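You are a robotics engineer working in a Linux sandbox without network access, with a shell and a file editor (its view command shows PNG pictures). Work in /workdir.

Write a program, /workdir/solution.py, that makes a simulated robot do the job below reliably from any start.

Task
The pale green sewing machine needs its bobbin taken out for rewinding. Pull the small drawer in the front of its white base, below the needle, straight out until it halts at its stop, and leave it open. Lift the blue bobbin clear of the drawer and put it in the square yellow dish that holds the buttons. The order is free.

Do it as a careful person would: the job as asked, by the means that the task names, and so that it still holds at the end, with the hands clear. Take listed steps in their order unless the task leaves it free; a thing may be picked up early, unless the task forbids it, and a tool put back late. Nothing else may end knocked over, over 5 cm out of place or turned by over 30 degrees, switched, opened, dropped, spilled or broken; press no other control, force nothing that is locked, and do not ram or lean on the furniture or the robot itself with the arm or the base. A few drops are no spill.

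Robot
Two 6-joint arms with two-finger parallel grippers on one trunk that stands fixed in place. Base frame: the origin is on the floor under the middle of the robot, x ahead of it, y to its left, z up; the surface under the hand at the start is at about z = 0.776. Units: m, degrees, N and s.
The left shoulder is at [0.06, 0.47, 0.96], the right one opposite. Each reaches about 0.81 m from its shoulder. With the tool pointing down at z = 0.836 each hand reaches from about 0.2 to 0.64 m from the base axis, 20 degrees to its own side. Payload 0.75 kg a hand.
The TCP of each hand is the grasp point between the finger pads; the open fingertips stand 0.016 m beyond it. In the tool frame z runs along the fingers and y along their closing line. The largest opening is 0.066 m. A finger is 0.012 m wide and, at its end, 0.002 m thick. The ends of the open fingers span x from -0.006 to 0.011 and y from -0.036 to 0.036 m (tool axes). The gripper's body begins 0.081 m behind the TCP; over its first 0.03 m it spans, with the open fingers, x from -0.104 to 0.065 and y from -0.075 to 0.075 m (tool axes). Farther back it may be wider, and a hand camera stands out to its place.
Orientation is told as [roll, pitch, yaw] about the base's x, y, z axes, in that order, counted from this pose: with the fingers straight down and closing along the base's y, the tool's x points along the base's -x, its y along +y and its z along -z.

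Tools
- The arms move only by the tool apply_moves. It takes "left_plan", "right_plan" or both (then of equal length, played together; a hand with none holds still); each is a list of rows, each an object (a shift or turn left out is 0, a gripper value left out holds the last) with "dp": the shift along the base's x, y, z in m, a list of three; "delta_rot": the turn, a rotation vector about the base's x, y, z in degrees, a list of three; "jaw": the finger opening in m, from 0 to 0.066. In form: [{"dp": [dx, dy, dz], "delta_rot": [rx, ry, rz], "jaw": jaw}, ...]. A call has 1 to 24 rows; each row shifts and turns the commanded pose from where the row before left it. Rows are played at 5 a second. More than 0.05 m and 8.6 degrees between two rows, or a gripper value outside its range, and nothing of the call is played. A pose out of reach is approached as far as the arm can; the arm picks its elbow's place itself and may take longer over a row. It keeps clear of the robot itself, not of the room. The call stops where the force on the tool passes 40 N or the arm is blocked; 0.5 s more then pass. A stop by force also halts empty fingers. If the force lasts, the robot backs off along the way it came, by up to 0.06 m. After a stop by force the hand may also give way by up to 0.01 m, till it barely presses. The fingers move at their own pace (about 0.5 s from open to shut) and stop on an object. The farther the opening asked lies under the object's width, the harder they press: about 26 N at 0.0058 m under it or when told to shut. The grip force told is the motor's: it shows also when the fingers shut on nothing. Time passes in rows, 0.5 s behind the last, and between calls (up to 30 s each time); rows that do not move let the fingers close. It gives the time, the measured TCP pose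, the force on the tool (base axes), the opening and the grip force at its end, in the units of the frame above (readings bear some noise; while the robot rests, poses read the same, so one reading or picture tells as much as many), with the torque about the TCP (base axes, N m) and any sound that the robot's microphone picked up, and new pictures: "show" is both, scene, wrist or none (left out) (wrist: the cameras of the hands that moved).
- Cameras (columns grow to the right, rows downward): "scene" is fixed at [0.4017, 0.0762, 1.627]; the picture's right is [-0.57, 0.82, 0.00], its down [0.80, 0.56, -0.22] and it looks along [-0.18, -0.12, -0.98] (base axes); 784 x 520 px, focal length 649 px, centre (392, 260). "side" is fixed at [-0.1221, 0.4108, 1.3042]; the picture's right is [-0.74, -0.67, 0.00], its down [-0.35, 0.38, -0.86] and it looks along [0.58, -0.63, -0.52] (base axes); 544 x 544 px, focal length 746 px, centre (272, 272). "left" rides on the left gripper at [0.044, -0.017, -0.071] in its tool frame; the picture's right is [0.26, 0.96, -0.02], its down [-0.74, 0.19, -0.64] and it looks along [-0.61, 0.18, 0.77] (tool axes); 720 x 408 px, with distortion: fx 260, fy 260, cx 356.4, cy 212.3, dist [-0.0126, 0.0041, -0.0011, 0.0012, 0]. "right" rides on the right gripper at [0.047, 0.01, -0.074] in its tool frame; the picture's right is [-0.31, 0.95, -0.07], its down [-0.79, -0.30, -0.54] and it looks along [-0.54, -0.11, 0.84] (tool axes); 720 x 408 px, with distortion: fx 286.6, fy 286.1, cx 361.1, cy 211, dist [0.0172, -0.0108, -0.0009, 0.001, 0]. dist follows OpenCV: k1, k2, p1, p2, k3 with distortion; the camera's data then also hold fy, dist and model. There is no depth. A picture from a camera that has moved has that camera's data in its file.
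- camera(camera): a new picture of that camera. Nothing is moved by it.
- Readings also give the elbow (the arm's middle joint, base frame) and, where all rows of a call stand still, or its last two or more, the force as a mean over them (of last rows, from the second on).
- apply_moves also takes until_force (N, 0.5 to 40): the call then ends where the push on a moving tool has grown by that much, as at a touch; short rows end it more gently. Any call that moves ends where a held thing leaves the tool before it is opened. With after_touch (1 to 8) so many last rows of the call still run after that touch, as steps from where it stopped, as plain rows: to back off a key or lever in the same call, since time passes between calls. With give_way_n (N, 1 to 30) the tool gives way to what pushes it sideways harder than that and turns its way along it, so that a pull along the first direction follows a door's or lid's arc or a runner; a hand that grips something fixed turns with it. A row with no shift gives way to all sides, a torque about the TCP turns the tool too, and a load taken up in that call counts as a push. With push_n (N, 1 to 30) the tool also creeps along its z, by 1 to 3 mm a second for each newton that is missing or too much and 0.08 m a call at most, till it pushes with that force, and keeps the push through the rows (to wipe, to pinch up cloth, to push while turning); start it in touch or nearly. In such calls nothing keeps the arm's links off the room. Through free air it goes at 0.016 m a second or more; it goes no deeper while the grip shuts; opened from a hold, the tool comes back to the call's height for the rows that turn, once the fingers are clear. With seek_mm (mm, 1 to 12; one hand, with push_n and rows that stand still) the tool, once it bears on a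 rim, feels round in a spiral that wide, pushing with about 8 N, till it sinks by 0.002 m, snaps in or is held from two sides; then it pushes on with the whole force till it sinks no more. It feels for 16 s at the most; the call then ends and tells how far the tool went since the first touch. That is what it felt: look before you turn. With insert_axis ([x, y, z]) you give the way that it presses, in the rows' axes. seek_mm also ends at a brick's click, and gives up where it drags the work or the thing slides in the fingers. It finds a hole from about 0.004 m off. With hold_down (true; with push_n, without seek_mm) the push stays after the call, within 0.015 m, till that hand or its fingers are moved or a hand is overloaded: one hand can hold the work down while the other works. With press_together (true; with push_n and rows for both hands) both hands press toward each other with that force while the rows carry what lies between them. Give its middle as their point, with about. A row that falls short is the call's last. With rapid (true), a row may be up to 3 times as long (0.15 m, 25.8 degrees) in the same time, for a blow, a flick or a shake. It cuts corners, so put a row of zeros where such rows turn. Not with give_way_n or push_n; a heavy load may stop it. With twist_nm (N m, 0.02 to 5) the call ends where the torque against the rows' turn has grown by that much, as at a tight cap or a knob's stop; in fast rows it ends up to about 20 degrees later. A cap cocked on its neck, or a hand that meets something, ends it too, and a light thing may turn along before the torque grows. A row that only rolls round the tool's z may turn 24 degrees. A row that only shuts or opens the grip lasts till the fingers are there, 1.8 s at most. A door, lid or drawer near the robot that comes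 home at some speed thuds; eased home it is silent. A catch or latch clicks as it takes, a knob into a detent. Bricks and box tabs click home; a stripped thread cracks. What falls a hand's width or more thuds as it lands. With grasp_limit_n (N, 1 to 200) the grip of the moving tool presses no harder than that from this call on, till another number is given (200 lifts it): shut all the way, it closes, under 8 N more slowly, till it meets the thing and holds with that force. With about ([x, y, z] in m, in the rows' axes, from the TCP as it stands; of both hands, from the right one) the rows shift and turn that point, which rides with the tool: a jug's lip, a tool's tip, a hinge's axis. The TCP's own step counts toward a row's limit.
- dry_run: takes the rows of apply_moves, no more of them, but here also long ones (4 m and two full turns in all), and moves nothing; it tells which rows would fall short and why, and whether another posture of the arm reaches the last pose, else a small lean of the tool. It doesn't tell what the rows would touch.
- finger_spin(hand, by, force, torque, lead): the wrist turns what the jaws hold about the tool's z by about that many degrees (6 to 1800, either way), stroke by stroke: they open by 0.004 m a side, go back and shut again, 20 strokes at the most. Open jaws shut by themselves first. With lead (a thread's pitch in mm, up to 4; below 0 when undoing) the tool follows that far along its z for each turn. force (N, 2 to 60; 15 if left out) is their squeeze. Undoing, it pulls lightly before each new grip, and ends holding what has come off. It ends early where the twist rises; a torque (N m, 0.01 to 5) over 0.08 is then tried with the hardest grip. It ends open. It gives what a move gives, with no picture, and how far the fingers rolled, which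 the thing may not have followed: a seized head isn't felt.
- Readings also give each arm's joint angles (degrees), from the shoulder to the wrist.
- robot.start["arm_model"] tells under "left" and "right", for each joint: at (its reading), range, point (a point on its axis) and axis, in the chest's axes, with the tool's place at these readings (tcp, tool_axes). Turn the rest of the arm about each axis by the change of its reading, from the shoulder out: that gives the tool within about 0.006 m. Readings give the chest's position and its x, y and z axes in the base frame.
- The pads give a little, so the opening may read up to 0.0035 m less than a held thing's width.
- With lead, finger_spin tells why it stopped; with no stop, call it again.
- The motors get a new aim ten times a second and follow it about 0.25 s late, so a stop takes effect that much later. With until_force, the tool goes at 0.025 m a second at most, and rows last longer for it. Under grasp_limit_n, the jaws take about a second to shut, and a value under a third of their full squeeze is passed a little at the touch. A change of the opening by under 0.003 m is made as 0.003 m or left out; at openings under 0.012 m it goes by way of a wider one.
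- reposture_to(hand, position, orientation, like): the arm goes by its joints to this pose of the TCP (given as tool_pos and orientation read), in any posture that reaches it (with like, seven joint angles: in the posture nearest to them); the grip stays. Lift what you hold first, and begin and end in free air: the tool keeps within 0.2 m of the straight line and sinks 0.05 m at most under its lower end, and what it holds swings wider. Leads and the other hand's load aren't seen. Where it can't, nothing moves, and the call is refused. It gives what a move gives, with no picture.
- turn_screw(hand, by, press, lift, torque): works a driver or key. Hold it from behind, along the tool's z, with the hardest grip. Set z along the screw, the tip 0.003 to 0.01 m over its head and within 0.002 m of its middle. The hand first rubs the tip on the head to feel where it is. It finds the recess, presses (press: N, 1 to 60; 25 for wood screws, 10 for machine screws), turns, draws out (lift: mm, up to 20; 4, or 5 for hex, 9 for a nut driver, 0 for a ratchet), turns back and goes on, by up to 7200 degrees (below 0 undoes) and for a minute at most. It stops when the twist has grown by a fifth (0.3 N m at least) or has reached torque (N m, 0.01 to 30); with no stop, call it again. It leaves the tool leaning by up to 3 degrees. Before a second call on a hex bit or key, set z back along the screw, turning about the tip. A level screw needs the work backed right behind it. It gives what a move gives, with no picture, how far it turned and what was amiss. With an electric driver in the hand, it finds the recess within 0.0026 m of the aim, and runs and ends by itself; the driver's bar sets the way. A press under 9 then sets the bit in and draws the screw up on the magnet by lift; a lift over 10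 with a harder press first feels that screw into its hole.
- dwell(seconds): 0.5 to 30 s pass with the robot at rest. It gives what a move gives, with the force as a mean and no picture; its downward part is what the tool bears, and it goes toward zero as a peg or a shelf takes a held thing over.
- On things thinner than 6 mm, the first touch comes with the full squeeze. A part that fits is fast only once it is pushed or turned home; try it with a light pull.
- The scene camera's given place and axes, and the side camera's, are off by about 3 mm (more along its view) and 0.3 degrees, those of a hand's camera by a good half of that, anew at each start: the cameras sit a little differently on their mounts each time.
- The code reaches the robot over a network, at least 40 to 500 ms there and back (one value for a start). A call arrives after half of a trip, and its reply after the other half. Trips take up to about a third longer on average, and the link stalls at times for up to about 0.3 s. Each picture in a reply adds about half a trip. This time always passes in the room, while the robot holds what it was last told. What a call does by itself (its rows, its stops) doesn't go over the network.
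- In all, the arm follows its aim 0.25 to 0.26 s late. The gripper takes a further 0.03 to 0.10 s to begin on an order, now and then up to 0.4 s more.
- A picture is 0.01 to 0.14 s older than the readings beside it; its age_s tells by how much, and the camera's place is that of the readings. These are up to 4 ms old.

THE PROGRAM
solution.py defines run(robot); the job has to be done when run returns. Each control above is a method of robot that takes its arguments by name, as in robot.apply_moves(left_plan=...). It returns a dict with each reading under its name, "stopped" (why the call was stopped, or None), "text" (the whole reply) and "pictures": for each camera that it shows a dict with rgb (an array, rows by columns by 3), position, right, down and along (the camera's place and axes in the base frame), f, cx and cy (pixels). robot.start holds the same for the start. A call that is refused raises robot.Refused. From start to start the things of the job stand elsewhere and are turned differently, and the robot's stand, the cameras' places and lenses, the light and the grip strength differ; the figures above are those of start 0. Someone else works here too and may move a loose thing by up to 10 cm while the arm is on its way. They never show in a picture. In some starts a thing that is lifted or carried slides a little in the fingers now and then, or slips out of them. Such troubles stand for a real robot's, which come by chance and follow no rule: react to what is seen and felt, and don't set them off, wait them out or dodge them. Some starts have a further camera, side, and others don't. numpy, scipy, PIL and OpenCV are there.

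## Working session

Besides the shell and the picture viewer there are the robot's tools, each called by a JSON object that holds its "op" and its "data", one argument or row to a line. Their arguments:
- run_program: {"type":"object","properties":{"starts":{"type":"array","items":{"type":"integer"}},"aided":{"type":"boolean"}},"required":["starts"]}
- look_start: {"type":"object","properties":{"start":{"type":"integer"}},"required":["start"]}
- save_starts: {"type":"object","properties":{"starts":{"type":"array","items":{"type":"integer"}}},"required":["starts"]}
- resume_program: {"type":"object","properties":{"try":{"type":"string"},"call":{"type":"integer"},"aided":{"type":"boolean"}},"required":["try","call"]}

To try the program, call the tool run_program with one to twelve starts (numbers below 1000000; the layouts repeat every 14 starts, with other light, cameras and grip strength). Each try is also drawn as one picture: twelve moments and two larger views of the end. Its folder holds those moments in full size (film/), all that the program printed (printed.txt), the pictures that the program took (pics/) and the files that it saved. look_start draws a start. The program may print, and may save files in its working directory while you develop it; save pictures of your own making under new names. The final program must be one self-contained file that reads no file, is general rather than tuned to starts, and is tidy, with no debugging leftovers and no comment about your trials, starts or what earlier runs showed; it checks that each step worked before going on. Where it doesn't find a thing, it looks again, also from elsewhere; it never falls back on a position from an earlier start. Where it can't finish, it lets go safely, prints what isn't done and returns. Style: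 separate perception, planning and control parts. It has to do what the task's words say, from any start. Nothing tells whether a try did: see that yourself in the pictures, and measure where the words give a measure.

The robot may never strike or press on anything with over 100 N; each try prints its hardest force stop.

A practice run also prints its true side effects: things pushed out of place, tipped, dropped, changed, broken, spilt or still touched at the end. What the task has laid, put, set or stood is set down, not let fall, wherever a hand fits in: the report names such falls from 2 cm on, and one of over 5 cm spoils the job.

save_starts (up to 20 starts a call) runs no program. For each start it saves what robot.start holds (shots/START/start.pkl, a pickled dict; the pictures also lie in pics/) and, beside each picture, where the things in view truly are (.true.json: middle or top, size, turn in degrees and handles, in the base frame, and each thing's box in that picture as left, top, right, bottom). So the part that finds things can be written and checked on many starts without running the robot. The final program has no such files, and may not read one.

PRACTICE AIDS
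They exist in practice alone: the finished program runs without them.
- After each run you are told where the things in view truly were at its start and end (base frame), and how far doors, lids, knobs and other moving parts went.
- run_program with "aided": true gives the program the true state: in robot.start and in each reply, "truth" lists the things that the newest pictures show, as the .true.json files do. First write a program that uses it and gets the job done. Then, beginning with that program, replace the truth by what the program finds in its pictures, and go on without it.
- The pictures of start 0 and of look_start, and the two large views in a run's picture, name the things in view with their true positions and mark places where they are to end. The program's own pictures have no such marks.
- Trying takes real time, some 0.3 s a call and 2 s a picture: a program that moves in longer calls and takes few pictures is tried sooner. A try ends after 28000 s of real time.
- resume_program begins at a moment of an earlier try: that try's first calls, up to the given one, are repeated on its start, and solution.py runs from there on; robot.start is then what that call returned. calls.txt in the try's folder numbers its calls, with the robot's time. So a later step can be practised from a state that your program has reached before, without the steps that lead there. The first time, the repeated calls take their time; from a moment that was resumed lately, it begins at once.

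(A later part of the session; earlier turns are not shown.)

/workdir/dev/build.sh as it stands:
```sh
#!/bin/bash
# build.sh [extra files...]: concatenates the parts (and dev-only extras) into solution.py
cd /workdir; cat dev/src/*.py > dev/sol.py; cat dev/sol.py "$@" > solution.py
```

View /workdir/runs/024_start312/film.png

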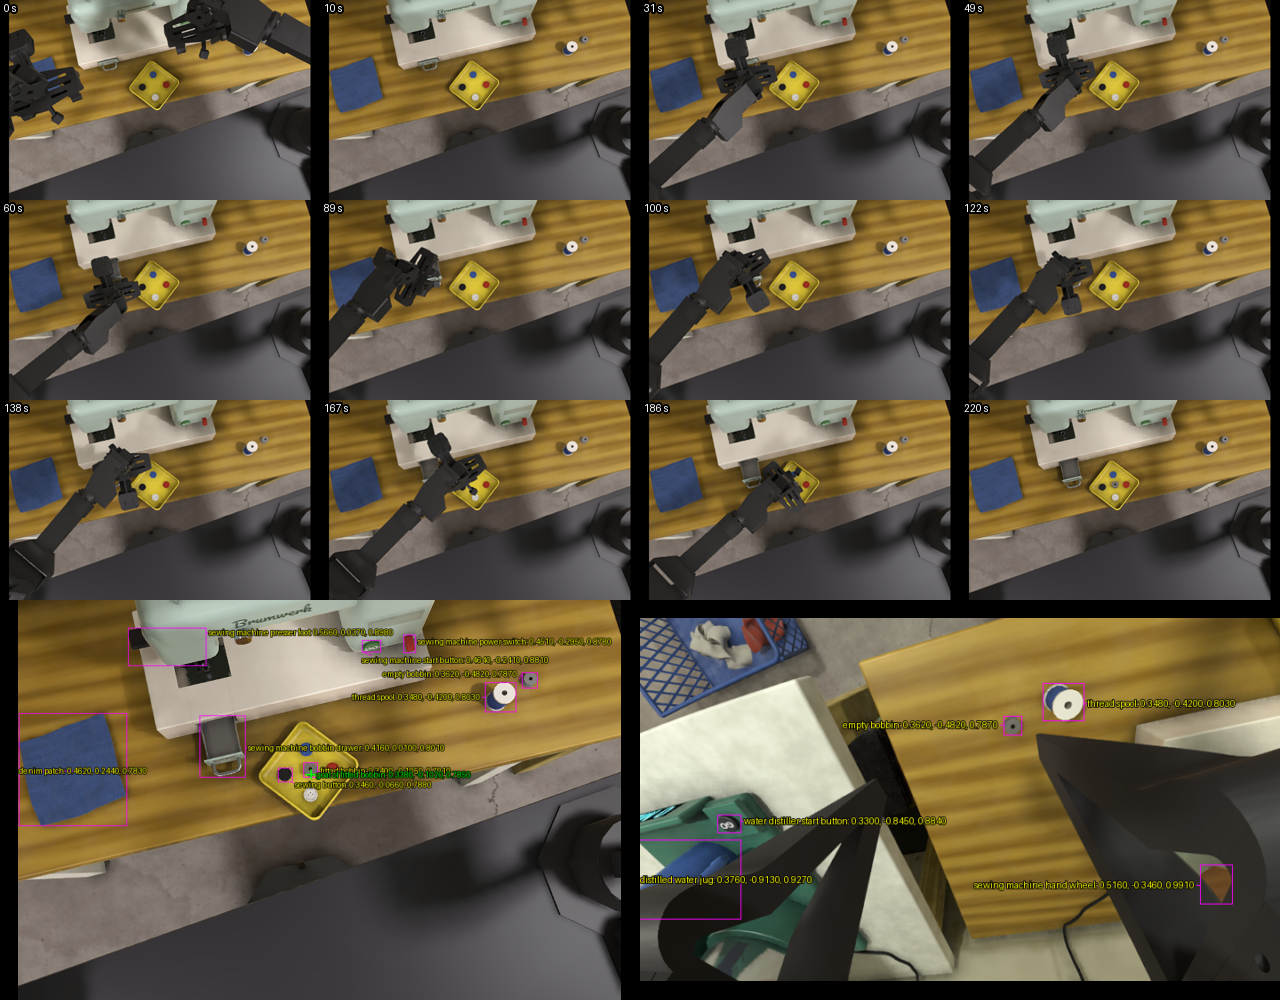

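```bash
cd /workdir/dev && cat src/70_arm.py
```

```text
# --------------------------------------------------------------------------------------
# Control
# --------------------------------------------------------------------------------------

class Arm:
    """Drives one arm by its motor readings, making up for the friction in its joints."""

    # How far each joint's command must lead it to turn it down (row 0) or up (row 1), how
    # much that may differ, and how it grows with the lever on which the arm's weight hangs.
    LEAD = np.radians([[-0.2, -0.7, -0.6, -0.2, -0.25, -0.2], [0.2, 0.3, 0.1, 0.2, 0.15, 0.2]])
    LEAD_SPREAD = np.radians([0.15, 0.7, 0.5, 0.25, 0.3, 0.25])
    LEAD_PER_LEVER = np.radians([[0, -5.2, 0, 0, 0, 0], [0, -1.8, 0, 0, 0, 0]])

    def __init__(self, robot, name):
        self.robot, self.name = robot, name
        self.kinematics = Kinematics(robot.start, name)
        self.learnt = np.zeros((2, 6))
        self.note(robot.start)
        self.command = self.tool

    def note(self, reply):
        angles = Rotation.from_euler("xyz", reply[self.name + "_orientation"], degrees=True)
        self.tool = pose(reply[self.name + "_tool_pos"], angles.as_matrix() @ POINTING_DOWN)
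        self.joints = self.joints_for(self.tool)
        self.jaw = reply[self.name + "_gripper_width"]

    def joints_for(self, tool):
        return self.kinematics.solve(tool[None])[0][0]

    def hulls(self):
        """Corner points of convex shapes that cover the arm and its hand, in the base frame."""
        cube = grid(*[[-1, 1]] * 3)
        shoulder, elbow, wrist = self.kinematics.skeleton(self.joints)
        ahead = unit((wrist - shoulder) * [1, 1, 0])
        plane = np.array([ahead, np.cross(UP, ahead), UP])
        limbs = [([shoulder], mm(75, 75, 60)), ([shoulder, elbow], mm(62, 22, 50)),
                 ([elbow], mm(75, 48, 55)), ([elbow, wrist], mm(35, 35, 40))]
        blocks = [grid(*block.T) for block in HAND_BLOCKS] + finger_hulls(self.jaw)
        return ([np.vstack([end + cube * size @ plane for end in ends]) for ends, size in limbs]
                + [apply(self.tool, np.vstack(block[:, None] + cube * 6 * MM)) for block in blocks])

    def picture(self, tool, mount):
        """The hand camera's view, posed by this tool pose, with the fingers left out."""
        view = View(take_picture(self.robot, self.name), tool @ mount)
        for hull in finger_hulls(self.jaw):
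            view.mask_out(hull, mount)
        return view

    def _call(self, control, **arguments):
        try:
            reply = control(**arguments)
        except self.robot.Refused as refusal:
            raise Trouble(f"a move was refused: {refusal}") from None
        self.note(reply)
        if reply["stopped"]:
            self.command = self.tool
            raise Stopped(reply["stopped"])

    def reposture(self, tool):
        """Goes by the joints to a pose, which is then exactly the robot's commanded one."""
        angles = Rotation.from_matrix(tool[:3, :3] @ POINTING_DOWN).as_euler("xyz", degrees=True)
        self._call(self.robot.reposture_to, hand=self.name, position=tool[:3, 3].tolist(),
                   orientation=angles.tolist(),
                   like=np.insert(np.degrees(self.joints_for(tool)), 2, 0).tolist())
        self.command = tool

    def send(self, commands, jaw=None, **options):
        """Plays commanded tool poses, one a row."""
        for first in range(0, len(commands), 24):
            batch = commands[first:first + 24]
            steps = [difference(to, start) for start, to in zip([self.command] + batch, batch)]
            grip = {} if jaw is None else {"jaw": float(np.clip(jaw, 0, JAW_OPEN))}
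            rows = [{"dp": step[:3].tolist(), "delta_rot": np.degrees(step[3:]).tolist(), **grip}
                    for step in steps]
            self._call(self.robot.apply_moves, **{self.name + "_plan": rows}, **options)
            self.command = batch[-1]

    def leads(self, joints):
        shoulder, elbow, wrist = self.kinematics.skeleton(joints)
        lever = np.linalg.norm(((elbow + wrist) / 2 - shoulder)[:2])
        return np.sort(self.LEAD + self.learnt + lever * self.LEAD_PER_LEVER, 0)

    def follow(self, path, jaw=None, free=True):
        """Goes along joint angles, one set a row. In free air it learns the joints' friction."""
        start = self.joints
        lead = self.joints_for(self.command) - start
        path, last = np.vstack([start, path]), len(path)
        commands = []
        for row in np.minimum(np.arange(last + 4), last):
            ahead = path[min(row + 2, last)] - path[max(row - 2, 0)]
            down, up = self.leads(path[row])
            share = 0.6 * ramp(np.abs(ahead), 0.01 * DEG, 0.08 * DEG)
            lead = np.clip(lead + share * (np.where(ahead > 0, up, down) - lead), down, up)
            commands.append(self.kinematics.forward(path[row] + lead))
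        self.send(commands + commands[-1:], jaw)
        off = self.kinematics.forward(path[-1])[:3, 3] - self.tool[:3, 3]
        if free and np.linalg.norm(off) < 8 * MM:
            lag = self.joints_for(self.command) - self.joints
            slid = (self.joints - start) * np.sign(ahead) > 0.2 * DEG
            stuck = (path[-1] - self.joints) * np.sign(ahead) > 0.08 * DEG
            telling = np.array([ahead < -0.08 * DEG, ahead > 0.08 * DEG]) & (slid | stuck)
            self.learnt = np.clip(self.learnt + 0.3 * telling * (lag - self.leads(self.joints)),
                                  -self.LEAD_SPREAD, self.LEAD_SPREAD)

    def turn_command(self, change):
        """Gently adds these angles to the joints' commands."""
        start = self.joints_for(self.command)
        self.send([self.kinematics.forward(start + share * change) for share in (0.5, 0.85, 1, 1)])

    def urge(self, offset, rows=2):
        """Shifts the command alone, which presses the harder the less the hand can follow."""
        self.send([shifted(self.command, offset * min(row / (rows - 1), 1))
                   for row in range(1, rows + 1)])

    def slacken(self):
        """Stops pushing: brings each joint's command to the middle of its friction."""
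        self.turn_command(self.joints + self.leads(self.joints).mean(0)
                          - self.joints_for(self.command))

    def open_by(self, more):
        self.send([self.command] * 3, self.jaw + more)

    def shut(self, force=200):
        """Shuts the fingers, with at most that force; gives the width of what they hold."""
        self.send([self.command] * 4, 0.0, grasp_limit_n=force)
        return self.jaw


class Hand:
    """One hand, steered in the machine frame with the help of its camera."""

    def __init__(self, arm, mount, scene):
        self.arm, self.mount, self.scene = arm, mount, scene
        self.bearing = Bearing(arm.kinematics, scene.frame)
        self.planner = Planner(arm.kinematics, self.bearing, mount, scene)
        self.last_fix = None
        self.load = None

    @property
    def tool(self):
        return self.bearing.true(self.arm.tool)

    @property
    def place(self):
        return apply(self.tool, PAD)

    @property
    def tip_height(self):
        return apply(self.tool, finger_ends(self.arm.jaw))[:, 2].min()

    def picture(self):
        view = self.arm.picture(self.tool, self.mount)
        if self.load:
            view.mask_out(self.load.middle + grid(*[mm(-11, 11)] * 3), self.mount)
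        return view

    def take_bearings(self, view, drawer_moved=False):
        """Learns the hand's true pose and the drawer's extension, if the view shows the drawer."""
        shift, twist = 15 * MM, 4 * DEG
        if self.last_fix is not None:
            step = difference(self.tool, self.last_fix)
            doubt = min(0.2 + 2 * np.linalg.norm(step[:3]) + 0.3 * np.linalg.norm(step[3:]), 0.8)
            shift, twist = doubt * shift, doubt * twist
        if drawer_moved:
            extension = register(view, np.linspace(0, DRAWER_TRAVEL, 7), (shift, twist, 4 * MM))
        else:
            extension = register(view, [self.scene.extension], (shift, twist, 1 * MM))
        if extension is None:
            return False
        self.scene.extension = max(extension, 0.0)
        self.bearing.fix(view.frame @ inverse(self.mount), self.arm.tool)
        self.last_fix = self.tool
        return True

    def miss(self, goal):
        """How far the finger pads are from where the goal pose has them."""
        return self.place - apply(goal, PAD)

    def go(self, goal, pace=6 * MM, jaw=None, free=True):
        """Moves straight to a pose, by at most about pace a row, easing in at the end."""
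        kinematics = self.arm.kinematics
        ends, stretch = kinematics.solve(self.bearing.read(goal[None]))
        if stretch[0] > 0.995 or not kinematics.within_limits(ends[0], DEG):
            raise Trouble("a pose is out of reach")
        rows = 2 + int(max(np.linalg.norm(self.miss(goal)) / pace,
                           np.linalg.norm(ends[0] - self.arm.joints) / (3.5 * DEG)))
        shares = np.sin(np.arange(1, rows + 1) / rows * np.pi / 2)
        tools = self.planner.line(self.tool, goal, shares)
        self.arm.follow(kinematics.solve(self.bearing.read(tools))[0], jaw, free)
        if free and np.linalg.norm(self.miss(goal)) > 14 * MM:
            raise Trouble("the hand was held up")

    def settle(self, goal, tolerance=1.2 * MM):
        """Goes to a pose in free air and corrects until it is reached."""
        for _ in range(4):
            if np.linalg.norm(self.miss(goal) * [1, 1, 0.5]) < tolerance:
                return
            self.go(goal)

    def descend(self, goal):
        """Comes down to a pose exactly, by stopping short of it and creeping the rest."""
        self.go(raised(goal, 3.5 * MM), 3 * MM, free=False)
        joints = self.arm.joints_for(self.bearing.read(goal))
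        for _ in range(5):
            height = self.miss(goal)[2]
            if height < 0.5 * MM:
                return
            self.arm.turn_command((joints - self.arm.joints) * min(0.85, 3 * MM / height))

    def travel(self, goal, jaw=None):
        """Moves between places in free air, around whatever is in the way; low, if loaded."""
        if goal is None:
            raise Trouble("no clear pose is in reach")
        if self.load:
            jaw, extra = None, self.load.middle + grid(*[mm(-7, 7)] * 3)
        else:
            extra = finger_cloud(jaw or self.arm.jaw)
        cloud = np.vstack([finger_cloud(self.arm.jaw), extra])
        corners = self.planner.route(self.tool, goal, cloud, climb_cost=8 if self.load else 0)
        if corners is None:
            raise Trouble("no clear way was found")
        for corner in corners:
            self.go(corner, (10 if self.load else 15) * MM, jaw)

    def rise(self, height):
        """Lifts the hand straight up until its fingertips are that high above the table."""
        if self.tip_height < height - 2 * MM:
            self.go(raised(self.tool, height - self.tip_height), free=False)

    def feel_along(self, step, expected, most):
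        """Urges the hand on, step by step, until it halts; True if it did.

        Well short of the expected pose it takes a firmer halt.
        """
        halts = 0
        for _ in range(most):
            before = self.tool
            self.arm.urge(step)
            halts = halts + 1 if self.miss(before) @ step < 0.35 * step @ step else 0
            if halts >= (2 if self.miss(expected) @ step > -2.5 * step @ step else 5):
                return True
        return False

    def touch_down(self, expected):
        """Lowers the hand until it, or its load, rests on something near the expected pose."""
        self.go(raised(expected, 7 * MM), 4 * MM, free=False)
        if not self.feel_along(-UP * 2.5 * MM, expected, 16):
            raise Trouble("nothing was felt under the hand")
        self.arm.slacken()


def take_picture(robot, camera):
    return robot.camera(camera=camera)["pictures"][camera]
```

```bash
cd /workdir/dev && cat src/50_kin.py src/60_plan.py; cat rec.py; ls ../runs/024_start312/film
```

```text
# --------------------------------------------------------------------------------------
# Planning
# --------------------------------------------------------------------------------------

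class Kinematics:
    """One arm in the base frame: waist, shoulder, elbow and a wrist of three crossing axes."""

    JOINTS = [0, 1, 3, 4, 5, 6]

    def __init__(self, start, hand):
        model = start["arm_model"][hand]
        chest = pose(start["chest position"], np.array(start["chest axes"], float).T)
        self.home = np.radians(model["at"])[self.JOINTS]
        self.limits = np.radians(model["range"])[self.JOINTS]
        self.pivots = apply(chest, np.array(model["point"])[self.JOINTS])
        self.axes = unit(np.array(model["axis"])[self.JOINTS] @ chest[:3, :3].T)
        axes = Rotation.from_matrix(np.array(model["tool_axes"]).T).as_matrix()
        self.tool = chest @ pose(model["tcp"], axes)
        self.shoulder, elbow, self.wrist = self.pivots[[1, 2, 4]]
        self.upper, self.lower = np.linalg.norm(elbow - [self.shoulder, self.wrist], axis=1)
        self.wrist_in_tool = apply(inverse(self.tool), self.wrist)

    def links(self, joints):
        """How each link has moved from its home pose."""
        moves = [np.eye(4)]
        for axis, pivot, angle in zip(self.axes, self.pivots, joints - self.home):
            rotation = turn(axis * angle)
            moves.append(moves[-1] @ pose(pivot - rotation @ pivot, rotation))
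        return moves[1:]

    def forward(self, joints):
        return self.links(joints)[-1] @ self.tool

    def skeleton(self, joints):
        """Where shoulder, elbow and wrist are."""
        links = self.links(joints)
        return np.array([apply(links[i], self.pivots[i]) for i in (1, 2, 4)])

    def _triangle(self, wrist):
        """Heading, rise of the upper arm, angle inside the elbow, and share of the full reach."""
        arm = wrist - self.shoulder
        stretch = np.linalg.norm(arm, axis=-1) / (self.upper + self.lower)
        length = np.clip(stretch, 0.1, 0.9999) * (self.upper + self.lower)
        rise = np.arctan2(arm[..., 2], np.hypot(arm[..., 0], arm[..., 1])) + np.arccos(
            (self.upper ** 2 + length ** 2 - self.lower ** 2) / (2 * self.upper * length))
        bend = np.arccos((self.upper ** 2 + self.lower ** 2 - length ** 2)
                         / (2 * self.upper * self.lower))
        return np.stack([np.arctan2(arm[..., 1], arm[..., 0]), rise, bend], -1), stretch

    def solve(self, tools):
        """Joint angles for an array of tool poses, and the share of the full reach they take."""
        rotations = tools[:, :3, :3]
        angles, stretch = self._triangle(tools[:, :3, 3] + rotations @ self.wrist_in_tool)
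        raising = np.cross(self.wrist - self.shoulder, UP)
        signs = np.sign([self.axes[0] @ UP, self.axes[1] @ raising, self.axes[2] @ raising])
        change = (angles - self._triangle(self.wrist)[0]) * signs
        waist, shoulder, elbow = (Rotation.from_rotvec(change[:, i:i + 1] * self.axes[i])
                                  for i in range(3))
        roll, bend, spin = self.axes[3:]
        bent = turn(bend * self.home[4])
        basis = np.array([roll, bend, np.cross(roll, bend)])
        rest = (waist * shoulder * elbow).inv().as_matrix() @ rotations @ self.tool[:3, :3].T @ bent
        wrist = Rotation.from_matrix(basis @ rest @ basis.T).as_euler("XYX")
        wrist = wrist * [1, 1, np.sign(spin @ bent @ roll)] + self.home[3:] * [1, 0, 1]
        return np.c_[self.home[:3] + change, (wrist + np.pi) % (2 * np.pi) - np.pi], stretch

    def within_limits(self, joints, margin):
        low, high = self.limits.T
        return ((joints > low + margin) & (joints < high - margin)).all(-1)


class Bearing:
    """Relates a hand's pose as its motors read it to its true pose in the machine frame."""

    def __init__(self, kinematics, machine):
        self.machine = machine
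        self.wrist = pose(kinematics.wrist_in_tool)
        self.error = np.zeros(6)

    def true(self, read):
        return inverse(self.machine) @ nudged(read @ self.wrist, self.error) @ inverse(self.wrist)

    def read(self, true):
        """The readings that belong to one true pose or an array of them."""
        wrists = self.machine @ true @ self.wrist
        wrists[..., :3, 3] -= self.error[:3]
        wrists[..., :3, :3] = turn(-self.error[3:]) @ wrists[..., :3, :3]
        return wrists @ inverse(self.wrist)

    def fix(self, true, read):
        self.error = difference(self.machine @ true @ self.wrist, read @ self.wrist)


def attitudes(headings, pitches, rolls):
    """Tool rotations for all combinations of the angles, given in degrees, and the angles.

    At zero the fingers point down and close along y. A positive pitch swings them about
    their closing line, away from the camera; a roll tips the closing line itself.
    """
    angles = grid(headings, pitches, rolls).astype(float)
    rotations = Rotation.from_euler("ZXY", angles[:, [0, 2, 1]] * [1, 1, -1], degrees=True)
    return rotations.as_matrix() @ POINTING_DOWN, angles.T


def placed(rotations, tool_point, place):
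    """Tool poses with these rotations that bring a point of the tool to a place."""
    tools = np.tile(np.eye(4), (len(rotations), 1, 1))
    tools[:, :3, :3] = rotations
    tools[:, :3, 3] = place - rotations @ tool_point
    return tools


def raised(tools, height):
    return pose(UP * height) @ tools


def carried(tools, cloud):
    """Where a cloud of tool points lies for each of the tool poses."""
    return cloud @ tools[:, :3, :3].transpose(0, 2, 1) + tools[:, None, :3, 3]


def turn_angles(tools, tool):
    """How far each of the poses is turned against another."""
    trace = np.einsum("nij,ij->n", tools[:, :3, :3], tool[:3, :3])
    return np.arccos(np.clip((trace - 1) / 2, -1, 1))


def finger_ends(jaw):
    return np.vstack([finger_points(side, jaw, 0, *grid([0, 1], [0, 1]).T) for side in (-1, 1)])


def finger_cloud(jaw):
    rim = np.array([(0, 0), (1, 0), (0, 0.5), (1, 0.5), (0, 1), (0.33, 1), (0.67, 1), (1, 1)])
    back = np.r_[np.arange(0, 15, 1.5), np.arange(15, 50, 2.5), 55, 62][:, None] * MM
    return np.vstack([points.reshape(-1, 3) for side in (-1, 1) for points in
                      (finger_points(side, jaw, back, *rim.T), finger_knuckle(side, jaw))])


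def body_cloud(mount):
    blocks = HAND_BLOCKS + [mount[:3, 3] + mm((-8, -12, -22), (22, 12, 8))]
    clouds = [grid(*(np.linspace(low, high, int((high - low) / (26 * MM)) + 2)
                     for low, high in block.T)) for block in blocks]
    return np.vstack([cloud[box_distance(cloud, block) > -1e-6]
                      for cloud, block in zip(clouds, blocks)])


def gap_to(boxes, tools, cloud):
    """For each tool pose, the least distance (up to 3 cm) from the tool's cloud to the boxes."""
    points = carried(tools, cloud).astype(np.float32)
    gap = np.full(len(tools), 30 * MM)
    low, high = points.min(1), points.max(1)
    for box in boxes:
        near = np.maximum(box[0] - high, low - box[1]).max(1) < gap
        if near.any():
            gap[near] = np.minimum(gap[near], box_distance(points[near], np.float32(box)).min(1))
    return gap


@dataclass
class Grip:
    """A tool pose at which to shut the fingers, from which opening, and on what width.

    With no width it is a rake: the shut fingers rest on a thing to draw it along.
    """
    tool: np.ndarray
    jaw: float
    width: float
    merit: float


@dataclass
class Sighting:
    """Points for a hand camera to look at, from about this far and this slant off the vertical."""
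    points: np.ndarray
    distance: float
    slant: float
    finger_height: float = 55 * MM


class Terrain:
    """The heights of things around a place, onto which fingers can be lowered."""

    CELL = 0.5 * MM
    MARGINS = mm(0.5, 2, 3.5)

    def __init__(self, scene, place):
        steps = np.arange(-200, 201) * self.CELL
        self.corner = place[:2] + steps[0]
        places = place + grid(steps, steps, [0])
        relief = scene.relief(places)
        heights = relief + np.where(relief > scene.floor(places), 1.2 * MM, 0.7 * MM)
        heights = np.float32(heights.reshape(len(steps), -1))
        self.layers = [cv2.dilate(heights, np.ones((size, size)))
                       for size in 2 * np.int32(np.round(self.MARGINS / self.CELL)) + 1]

    def rests(self, tools, cloud):
        """For each of the margins, the poses lowered until the cloud of tool points bears on it."""
        points = carried(tools, cloud)
        cells = np.int32(np.round((points[..., :2] - self.corner) / self.CELL))
        cells = tuple(np.moveaxis(np.clip(cells, 0, len(self.layers[0]) - 1), -1, 0))
        rests = np.array([tools] * len(self.layers))
        rests[..., 2, 3] -= [(points[..., 2] - layer[cells]).min(1) for layer in self.layers]
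        return rests


def bite(tools, bobbin, width):
    """Over what length the worse placed finger would bear on the bobbin at each pose."""
    by_its_rims = width > BOBBIN_HEIGHT
    along = bobbin.axis if by_its_rims else UP
    line = np.outer(np.linspace(-0.48, 0.48, 24) * BOBBIN_HEIGHT, along)
    lengths = []
    for side in (-1, 1):
        touch = bobbin.middle + side * width / 2 * unit(tools[:, :3, 1] * [1, 1, 0])
        x, _, z = np.moveaxis(((touch - tools[:, :3, 3])[:, None] + line) @ tools[:, :3, :3], -1, 0)
        far, near = (finger_points(side, width, TIP[2] - z, edge, 0)[..., 0] for edge in (0, 1))
        covered = ramp(TIP[2] - z, 0, 0.3 * MM) * ramp(np.minimum(x - far, near - x), 0, 3 * MM)
        lengths.append(covered.mean(1) * BOBBIN_HEIGHT)
    return np.min(lengths, 0)


def shutting_cloud(jaw, width):
    """The open fingers, and the way that their ends take as they shut."""
    return np.vstack([finger_cloud(jaw)] + [finger_ends(w) for w in np.linspace(width, jaw, 5)])


def shortfall(room, wanted):
    """The cost of having less room than wanted; infinite where there is none."""
    return np.where(room > 0, np.maximum(wanted - room, 0) / MM, np.inf)


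class Planner:
    """Chooses poses and ways for one hand that it can reach without touching anything.

    Merits are counted like millimetres of clearance.
    """

    RAKE_MERIT = -27
    DETOURS = grid(mm(0, 15, -15, -25, -40, -90), mm(0, -25, -50, 50), mm(0, 8, 16, 25, 70, 130))

    def __init__(self, kinematics, bearing, mount, scene):
        self.kinematics, self.bearing, self.mount, self.scene = kinematics, bearing, mount, scene
        self.body = body_cloud(mount)

    def strain(self, tools):
        """Zero for poses that the arm takes with ease, infinite for those it can't take."""
        joints, stretch = self.kinematics.solve(self.bearing.read(tools))
        able = (stretch < 0.98) & self.kinematics.within_limits(joints, 8 * DEG)
        cost = 7 * ramp(stretch, 0.9, 0.98) ** 2 + 5 * ramp(joints[:, 4], 30 * DEG, 12 * DEG)
        return np.where(able & (joints[:, 4] > 12 * DEG), cost, np.inf)

    def gap(self, tools, cloud, handle=True):
        """The clearance between a cloud of tool points and what stands on the table."""
        drawer = self.scene.drawer() + [drawn(HANDLE, self.scene.extension)] * handle
        gap = gap_to(MACHINE + FITTINGS + drawer, tools, cloud)
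        dish = self.scene.dish
        if dish:
            gap = np.minimum(gap, gap_to(dish.walls(), inverse(dish.frame) @ tools, cloud))
        return gap

    def body_gap(self, tools):
        """The clearance of the hand behind its fingers, also from the trunk.

        Close to the table, where unknown things may stand, the clearance counts as small.
        """
        lowest = carried(tools, self.body)[..., 2].min(1)
        return np.min([self.gap(tools, self.body),
                       np.interp(lowest, mm(0, 15, 42, 55, 115), mm(0, 5, 6.5, 15, 30)),
                       gap_to([TRUNK], self.bearing.read(tools), self.body) - 10 * MM], 0)

    def unseen(self, eyes, points):
        """For each eye, the share of the points that the machine hides from it."""
        return hidden(eyes[:, None], points, self.scene.screens()).mean(1)

    def shortlist(self, tools, merit, offsets):
        """The best of the poses, with their merits, that the arm also takes at these offsets."""
        merit = merit - np.max([self.strain(pose(offset) @ tools) for offset in offsets], 0)
        order = np.argsort(-merit)[:np.clip(np.isfinite(merit).sum(), 1, 1200)]
        return tools[order], merit[order]

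    def choose(self, tools, merit, offsets):
        """The best pose at whose offsets the hand has room, or None, and its merit."""
        room = np.min([self.body_gap(pose(offset) @ tools) for offset in offsets], 0)
        merit = np.where(room > 5 * MM, merit - 6 * ramp(room, 15 * MM, 5 * MM), -np.inf)
        return (tools[merit.argmax()] if np.isfinite(merit.max()) else None), merit.max()

    def handle_grip(self, by_its_bar):
        """A grip across the handle's two legs, or a firmer one with a finger behind its bar."""
        handle = drawn(HANDLE, self.scene.extension)
        if by_its_bar:
            width, jaw = 5 * MM, 17 * MM
            rotations, (_, pitch, roll) = attitudes([-90, 90], range(-50, 51, 5), range(-24, 25, 3))
            tools = placed(rotations, PAD, [handle[0, 0] + width / 2, 0, 23 * MM])
            merit = -0.03 * np.abs(pitch) - 0.1 * np.abs(roll)
        else:
            width, jaw = 2 * handle[1, 1], 62 * MM
            rotations, (_, pitch, roll) = attitudes([0], range(20, 56, 5), range(-15, 16, 3))
            tools = placed(rotations, TIP - mm(5, 0, 0), [handle[1, 0] - 6 * MM, 0, 20 * MM])
            merit = -0.1 * np.abs(pitch - 30) - 0.4 * np.abs(roll)
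        offsets = [UP * 0, UP * 20 * MM, OUTWARD * (DRAWER_TRAVEL - self.scene.extension + 15 * MM)]
        tools, merit = self.shortlist(tools, merit, offsets)
        merit += np.minimum(self.gap(tools, finger_cloud(jaw), handle=False) / MM - 5, 0)
        tool, merit = self.choose(tools, merit, offsets)
        return Grip(tool, jaw, width, merit)

    def bobbin_grip(self, bobbin, tool):
        """The grip that gets most of the bobbin between the fingers, with least turn from tool."""
        if bobbin.upright:
            ways = [(np.arange(-180, 180, 7.5), 2 * BOBBIN_RADIUS)]
        else:
            along = np.degrees(np.arctan2(bobbin.axis[1], bobbin.axis[0]))
            headings = grid([along, along + 180], [-10, 0, 10]).sum(1)
            ways = [(headings, 2 * BOBBIN_RADIUS), (headings + 90, BOBBIN_HEIGHT)]
        terrain = Terrain(self.scene, bobbin.middle)
        grip = max((self.grip_at(bobbin, tool, terrain, PAD + [aside, 0, 0], *way)
                    for way in ways for aside in mm(0, -2, 2, -4.5, 4.5)), key=lambda g: g.merit)
        if grip.tool is not None:
            self.widen(grip, terrain)
        if grip.merit > self.RAKE_MERIT or self.scene.in_dish(bobbin.middle):
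            return grip
        return max(grip, self.rake(bobbin, tool), key=lambda g: g.merit)
< truncated lines 323-334 >
...mp(np.abs(pitch - 5), 27, 0) if width > BOBBIN_HEIGHT else 14
        offsets = [UP * 0, UP * 50 * MM]
        tools, merit = self.shortlist(tools, merit, offsets)
        jaw = width + 7 * MM
        rests = terrain.rests(tools, shutting_cloud(jaw, width))
        bites = np.array([bite(rest, bobbin, width) for rest in rests]) / MM
        merit += np.interp(bites, [0, 2.5, 4, 7, 11], [-24, -12, -9, -2, 0]).mean(0)
        tool, merit = self.choose(rests[0], np.where(bites[0] > 0.5, merit, -np.inf), offsets)
        return Grip(tool, jaw, width, merit)

    def widen(self, grip, terrain):
        """Opens the grip further, while it gets as deep and no finger passes the tray's wall."""
        in_tray = self.scene.in_tray(apply(grip.tool, PAD))
        for jaw in grip.jaw + np.arange(2, 13, 2) * MM:
            rest = terrain.rests(grip.tool[None], shutting_cloud(jaw, grip.width))[-1, 0]
            astride = self.scene.in_tray(apply(grip.tool, finger_ends(jaw))) != in_tray
            if astride.any() or rest[2, 3] > grip.tool[2, 3] + 0.5 * MM:
                break
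            grip.jaw = jaw

    def seat(self, grip, bobbin):
        """The shift that takes the bobbin to where in the tray the fingers can get deepest."""
        places = grid(np.arange(-42, -15) * MM, [0], bobbin.middle[2:])
        tools = placed(np.array([grip.tool[:3, :3]] * len(places)), PAD, places)
        rests = Terrain(self.scene, bobbin.middle).rests(tools, finger_cloud(grip.width + 7 * MM))
        cost = rests[..., 2, 3].mean(0) / MM + np.minimum(self.strain(tools), 20)
        return places[cost < cost.min() + 0.5].mean(0) - bobbin.middle

    def way_out(self, bobbin):
        """The shift that takes the bobbin over its floor to the roomiest place near by."""
        def blocked(offsets):
            heights = self.scene.relief(bobbin.middle + offsets)
            return (heights != self.scene.floor(bobbin.middle)).mean(1)

        shifts = grid(*[np.arange(-24, 25, 4) * MM] * 2, [0])
        around, ways = shifts[:, None] + shifts, shifts[:, None] * np.linspace(0.1, 1, 16)[:, None]
        cost = blocked(around) + 9 * blocked(ways) + np.linalg.norm(shifts, axis=1)
        return shifts[cost.argmin()]

    def rake(self, bobbin, tool):
        """Where to rest the shut fingers on a bobbin that has to be drawn out of a corner."""
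        shift = self.way_out(bobbin)
        top = bobbin.middle + UP * (BOBBIN_HEIGHT / 2 if bobbin.upright else BOBBIN_RADIUS)
        rotations, (_, pitch, roll) = attitudes(
            range(-180, 180, 15), range(-45, 46, 5), range(-24, 25, 8))
        tools = placed(rotations, TIP, top - 2 * MM * unit(shift))
        eyes = (raised(tools, 25 * MM) @ self.mount)[:, :3, 3]
        merit = -((pitch / 40) ** 2 + (roll / 24) ** 2 + 0.3 * turn_angles(tools, tool)
                  + 6 * self.unseen(eyes, top + circle(4) * 5 * MM))
        offsets = [UP * 0, shift, UP * 65 * MM]
        tools, merit = self.shortlist(tools, merit, offsets)
        room = np.min([self.gap(pose(offset) @ tools, finger_cloud(0)) for offset in offsets], 0)
        tool, merit = self.choose(tools, merit - shortfall(room, 5 * MM), offsets)
        return Grip(tool, 30 * MM, 0.0, self.RAKE_MERIT + 0.2 * merit)

    def dish_strain(self, rotations):
        """A cost for grips whose lean would not do for reaching the dish."""
        if not self.scene.dish:
            return 0.0
        lean = np.arccos(np.clip(-rotations[:, 2, 2], -1, 1)) + 16 * DEG
        kinematics = self.kinematics
        arm = apply(self.scene.frame, self.scene.dish.middle + UP * 50 * MM) - kinematics.shoulder
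        hand = np.linalg.norm(PAD - kinematics.wrist_in_tool)
        reach = np.hypot(np.hypot(*arm[:2]) - hand * np.sin(lean), arm[2] + hand * np.cos(lean))
        return np.maximum(reach / (kinematics.upper + kinematics.lower) - 0.9, 0) * 100

    def release_pose(self, tool, held, place):
        """The pose that stands the held bobbin (given in the tool frame) on a place, or None.

        Tilted by up to about 50 degrees it settles on its flange; beyond that it is laid down.
        """
        rotations, _ = attitudes(range(-180, 180, 10), range(-45, 46, 5), range(-24, 25, 4))
        tilt = np.arccos(np.minimum(np.abs(rotations @ held.axis)[:, 2], 1))
        depth = np.cos(tilt) * BOBBIN_HEIGHT / 2 + np.sin(tilt) * BOBBIN_RADIUS
        tools = placed(rotations, held.middle, place + np.outer(depth, UP))
        merit = (-turn_angles(tools, tool) / (40 * DEG)
                 - np.interp(tilt / DEG, [0, 15, 40, 50, 60, 90], [0, 5, 8, 16, 32, 22]))
        merit[carried(tools, finger_ends(20 * MM))[..., 2].min(1) < place[2] - 3 * MM] = -np.inf
        offsets = [UP * 0, UP * 45 * MM]
        tools, merit = self.shortlist(tools, merit, offsets)
        room = self.gap(tools, finger_cloud(30 * MM))
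        return self.choose(tools, merit - shortfall(room, 8 * MM), offsets)[0]

    def stopovers(self):
        """Free places on the table between dish and drawer, the nearest to the dish first."""
        places = np.linspace([-60 * MM, self.scene.dish.middle[1], 0], [-60 * MM, 0, 0], 16)
        around = places[:, None] + grid(*[np.arange(-26, 27, 2) * MM] * 2, [0])
        return places[self.scene.relief(around).max(1) == 0]

    def viewpoint(self, tool, sighting, earlier=()):
        """A pose from which the camera has that sighting, away from earlier eyes; or None."""
        rotations, _ = attitudes(range(-180, 180, 15), range(-50, 51, 10), range(-30, 31, 15))
        sight = unit(TIP - mm(8, 0, 0) - self.mount[:3, 3])
        tools = placed(rotations, self.mount[:3, 3] + sighting.distance * sight,
                       sighting.points.mean(0))
        eyes = (tools @ self.mount)[:, :3, 3]
        slant = np.arccos(np.clip(-(rotations @ sight)[:, 2], -1, 1))
        merit = (-np.abs(slant - sighting.slant) / (8 * DEG) - 2 * turn_angles(tools, tool)
                 - 20 * self.unseen(eyes, sighting.points))
        for eye in earlier:
            merit -= 8 * ramp(np.linalg.norm(eyes - eye, axis=1), 0.5 * sighting.distance, 0)
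        lowest = carried(tools, finger_ends(JAW_OPEN))[..., 2].min(1)
        merit[lowest < sighting.finger_height] = -np.inf
        tools, merit = self.shortlist(tools, merit, [UP * 0])
        merit[self.gap(tools, finger_cloud(JAW_OPEN)) < 14 * MM] = -np.inf
        return self.choose(tools, merit, [UP * 0])[0]

    def line(self, start, goal, shares):
        """Poses along a straight line, turning as the joints would."""
        first, last = self.kinematics.solve(self.bearing.read(np.array([start, goal])))[0]
        tools = np.array([self.bearing.true(self.kinematics.forward(first + share * (last - first)))
                          for share in shares])
        return placed(tools[:, :3, :3], PAD,
                      np.outer(1 - shares, apply(start, PAD)) + np.outer(shares, apply(goal, PAD)))

    def route(self, start, goal, cloud, climb_cost):
        """The corners of a short and roomy way between two poses in free air, or None."""
        def room(tools):
            return np.minimum(self.gap(tools, cloud), self.body_gap(tools))

        def lengths(tools):
            pads = carried(np.array(tools), PAD[None])[:, 0]
            return np.linalg.norm(np.diff(pads, axis=0), axis=1)

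        def tightness(corners):
            tools = np.vstack([self.line(a, b, np.linspace(0, 1, 25))
                               for a, b in zip(corners, corners[1:])])
            joints, stretch = self.kinematics.solve(self.bearing.read(tools))
            if (stretch.max() > 0.99 or not self.kinematics.within_limits(joints, 3 * DEG).all()
                    or np.abs(np.diff(joints, axis=0)).max() > 25 * DEG):
                return np.inf
            gaps = room(tools)
            if gaps.min() < min(gaps[0] - MM, gaps[-1] - MM, 9 * MM):
                return np.inf
            return 4 * lengths(tools) @ ramp(gaps[1:], 14 * MM, 2 * MM) ** 2

        halfway = self.line(start, goal, np.array([0.5]))[0]
        ways = [(0.0, [start, goal])]
        for detour in self.DETOURS:
            for vias in ([halfway], [goal], [start], [start, goal]):
                corners = [start] + [shifted(via, detour) for via in vias] + [goal]
                ways.append((lengths(corners).sum() + climb_cost * detour[2], corners))
        best, least = None, np.inf
        for cost, corners in sorted(ways, key=lambda way: way[0]):
            if cost > least - 5 * MM:
                break
            cost = max(cost, lengths(corners).sum()) + tightness(corners)
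            if cost < least:
                best, least = corners[1:], cost
        return best


# ---- dev only: recording and logging
import pickle as _pk, time as _time, traceback as _tb
_LOG=open('log.txt','w'); _REC=[]; _ST={'truth':{},'n':0,'job':None}; _VIEWS=[]
def _p(*a): print('%3d'%_ST['n'],*a,file=_LOG,flush=True)
def _v(x,k=1000): return '('+' '.join('%.1f'%(a*k) for a in x)+')'
def _ang(T):
    if T is None: return 'None'
    a=Rotation.from_matrix(T[:3,:3]@POINTING_DOWN).as_euler('ZXY',degrees=True); return 'h%.0f p%.0f r%.0f'%(a[0],-a[2],a[1])
class _Robot:
    def __init__(s,r): s._r=r; s.start=r.start; s.Refused=r.Refused; s._truth(r.start)
    def _truth(s,r):
        for t in r.get('truth') or []:
            if 'centre' in t and t['name']!='sewing button':
                old=_ST['truth'].get(t['name']); _ST['truth'][t['name']]=t
                if old and t['name'] not in('fitted bobbin','sewing machine bobbin drawer') and np.linalg.norm(np.subtract(old['centre'],t['centre']))>.004: _p('!! MOVED',t['name'],old['centre'],t['centre'])
    def __getattr__(s,n):
        def f(**k):
            _ST['n']+=1
            try: r=getattr(s._r,n)(**k)
            except s.Refused as e: _p('!! REFUSED',n,e); _REC.append((n,k,str(e))); raise
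            _REC.append((n,k,r)); s._truth(r)
            if n!='camera': _ST['last']=r
            if r.get('stopped'): _p('!! STOPPED',r['stopped'])
            odd=[l for l in r['text'].split('\n') if not l.startswith(('left','right','time','chest'))or 'short' in l]
            odd=[l for l in odd if 'so far' not in l]
            if odd and n!='camera': _p('!! TEXT',odd)
            return r
        return f
def _wrap(owner,name,after):
    f=owner[name] if isinstance(owner,dict) else getattr(owner,name)
    def g(*a,**k):
        r=f(*a,**k)
        try: after(r,*a,**k)
        except Exception: _p('logerr',name,_tb.format_exc())
        return r
    if isinstance(owner,dict): owner[name]=g
    else: setattr(owner,name,g)
def _trueM():
    T=_ST['truth']
    if 'M' not in _ST:
        REF={'sewing machine':(0.095,-0.1243),'sewing machine start button':(0.037,-0.2443),'sewing machine power switch':(0.030,-0.2993),'sewing machine bobbin winder':(0.107,-0.2593),'sewing machine needle bar':(0.089,0),'sewing machine hand wheel':(0.101,-0.3433),'sewing machine presser foot':(0.110,0.0427)}
        n=[k for k in REF if k in T]; A=np.array([REF[k] for k in n]); B=np.array([T[k]['centre'][:2] for k in n])
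        a=(A-A.mean(0))@[1,1j]; b=(B-B.mean(0))@[1,1j]; th=np.angle((b*a.conj()).sum())
        M=pose([0,0,T['sewing machine']['foot_top_z'][0]],turn(UP*th)); M[:2,3]=B.mean(0)-M[:2,:2]@A.mean(0)
        if 'sewing machine needle bar' not in T: return M
        _ST['M']=M
    return _ST['M']
def _t(name):
    t=_ST['truth'].get(name)
    if not t: return ''
    return 'TRUE '+('%.1f'%(t['now']*1000) if 'now' in t else _v(apply(inverse(_trueM()),t['centre']))+' tilt %s'%t.get('tilt'))
def _force(a): return _v(_ST['last'][a.name+'_ft_force'],1)
_wrap(Hand,'go',lambda r,h,g,*a,**k:_p('  go',h.arm.name[0],_v(apply(g,PAD)),_ang(g),'miss',_v(h.miss(g)),'jaw %.1f'%(h.arm.jaw*1000),'' if k.get('free',True) else 'contact'))
_wrap(Arm,'urge',lambda r,a,o,**k:_p('  urge',_v(o),'->',_v(apply(_ST['crew'].hand.tool,PAD)) if _ST['crew'].hand else '',_force(a)))
for _n in('shut','open_by'): _wrap(Arm,_n,lambda r,a,*x,_n=_n:_p('  %s %s -> %.1f'%(_n,x,a.jaw*1000),_ST['last'][a.name+'_gripper_force'],_v(_ST['crew'].hand.place)))
def _pic(v,h): _ST['before']=h.tool; v.n=_ST['n']; _VIEWS.append((v,dict(n=v.n,exp=v.frame,hand=h.arm.name,jaw=h.arm.jaw,mount=h.mount,truth=dict(_ST['truth']),e=h.scene.extension,dish=h.scene.dish and (h.scene.dish.frame,h.scene.dish.side)))); _p('picture',_t('fitted bobbin'))
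_wrap(Hand,'picture',_pic)
def _fix(vs,j,frame=None):
    for i,v in enumerate(vs): v.n=_ST['n']-len(vs)+1+i; _VIEWS.append((v,dict(n=v.n,exp=v.frame,hand=j.fixed_cameras[i],truth=dict(_ST['truth']),e=j.scene.extension if j.scene else 0,dish=j.scene and j.scene.dish and (j.scene.dish.frame,j.scene.dish.side))))
_wrap(Crew,'fixed_views',_fix)
_wrap(Hand,'take_bearings',lambda r,h,v,**k:_p('bearings',r,'q %.2f'%getattr(v,'quality',-1),'ext %.1f'%(h.scene.extension*1000),_t('sewing machine bobbin drawer'),'jump',_v(h.miss(_ST['before'])),_v(difference(h.tool,_ST['before'])[3:],57.3)))
_b=lambda r: r and '%s %s c%.2f'%(_v(r.middle),'up' if r.upright else _v(r.axis,1),r.certainty)
_wrap(globals(),'find_bobbin_near',lambda r,*a,**k:_p('bobbin',_b(r),_t('fitted bobbin')))
_wrap(globals(),'suspect_bobbins',lambda r,*a,**k:_p('suspects',[_b(x) for x in r],_t('fitted bobbin')))
_wrap(globals(),'bite',lambda r,*a:len(r)==1 and _ST['crew'].hand and np.allclose(a[0][0],_ST['crew'].hand.tool) and _p('bite %.1f'%(r[0]*1000)))
_wrap(globals(),'find_dish',lambda r,*a,**k:_p('dish',r and (_v(r.middle),_v(r.free_spot),'c%.2f'%r.certainty),_t('button saucer')))
_wrap(globals(),'locate_machine',lambda r,*a,**k:_p('machine',None if r is None else (_v(r[:3,3]),'err',_v(difference(r,_trueM())*[1,1,1,.0573,.0573,.0573]) if _ST['truth'] else '')))
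for _n in('bobbin_grip','handle_grip'): _wrap(Planner,_n,lambda r,p,*a,_n=_n,**k:_p(_n,'LR'[int(p.kinematics.shoulder[1]<0)],_ang(r.tool),'jaw %.1f merit %.1f'%(r.jaw*1000,r.merit)))
_wrap(Job,'__init__',lambda r,j,*a:_ST.update(job=j,crew=j.crew))
_wrap(Job,'next_step',lambda r,j:_p('==',r.__name__))
_run=run; _print=print
def print(*a,**k):
    if 'file' not in k: _p('>>',*a)
    _print(*a,**k)
def run(robot):
    t=_time.process_time()
    try: _run(_Robot(robot))
    finally:
        _p('cpu %.0f'%(_time.process_time()-t),[np.degrees(a.learnt).round(1).tolist() for a in _ST['crew'].arms])
        _pk.dump(dict(start=robot.start,rec=_REC,M=_ST.get('M'),views=[dict(d,frame=v.frame,free=np.packbits(v.free>.99,axis=1)) for v,d in _VIEWS]),open('rec.pkl','wb'))
_pick=Job.pick_up
def _pick2(j,*a): j.crew.hand.picture(); return _pick(j,*a)
Job.pick_up=_pick2
_wrap(Hand,'descend',lambda r,h,g:_p('  descended',_v(apply(g,PAD)),'miss',_v(h.miss(g))))
_wrap(Arm,'turn_command',lambda r,a,c:_p('  creep',_v(apply(_ST['crew'].hand.tool,PAD))))
00_0s.png
01_10s.png
02_31s.png
03_49s.png
04_60s.png
05_89s.png
06_100s.png
07_122s.png
08_138s.png
09_167s.png
10_186s.png
11_220s.png
```

```bash
cd /workdir && grep -v "_pick" dev/rec.py > dev/rec0.py && dev/build.sh dev/rec0.py
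```

```text
(no output)
```

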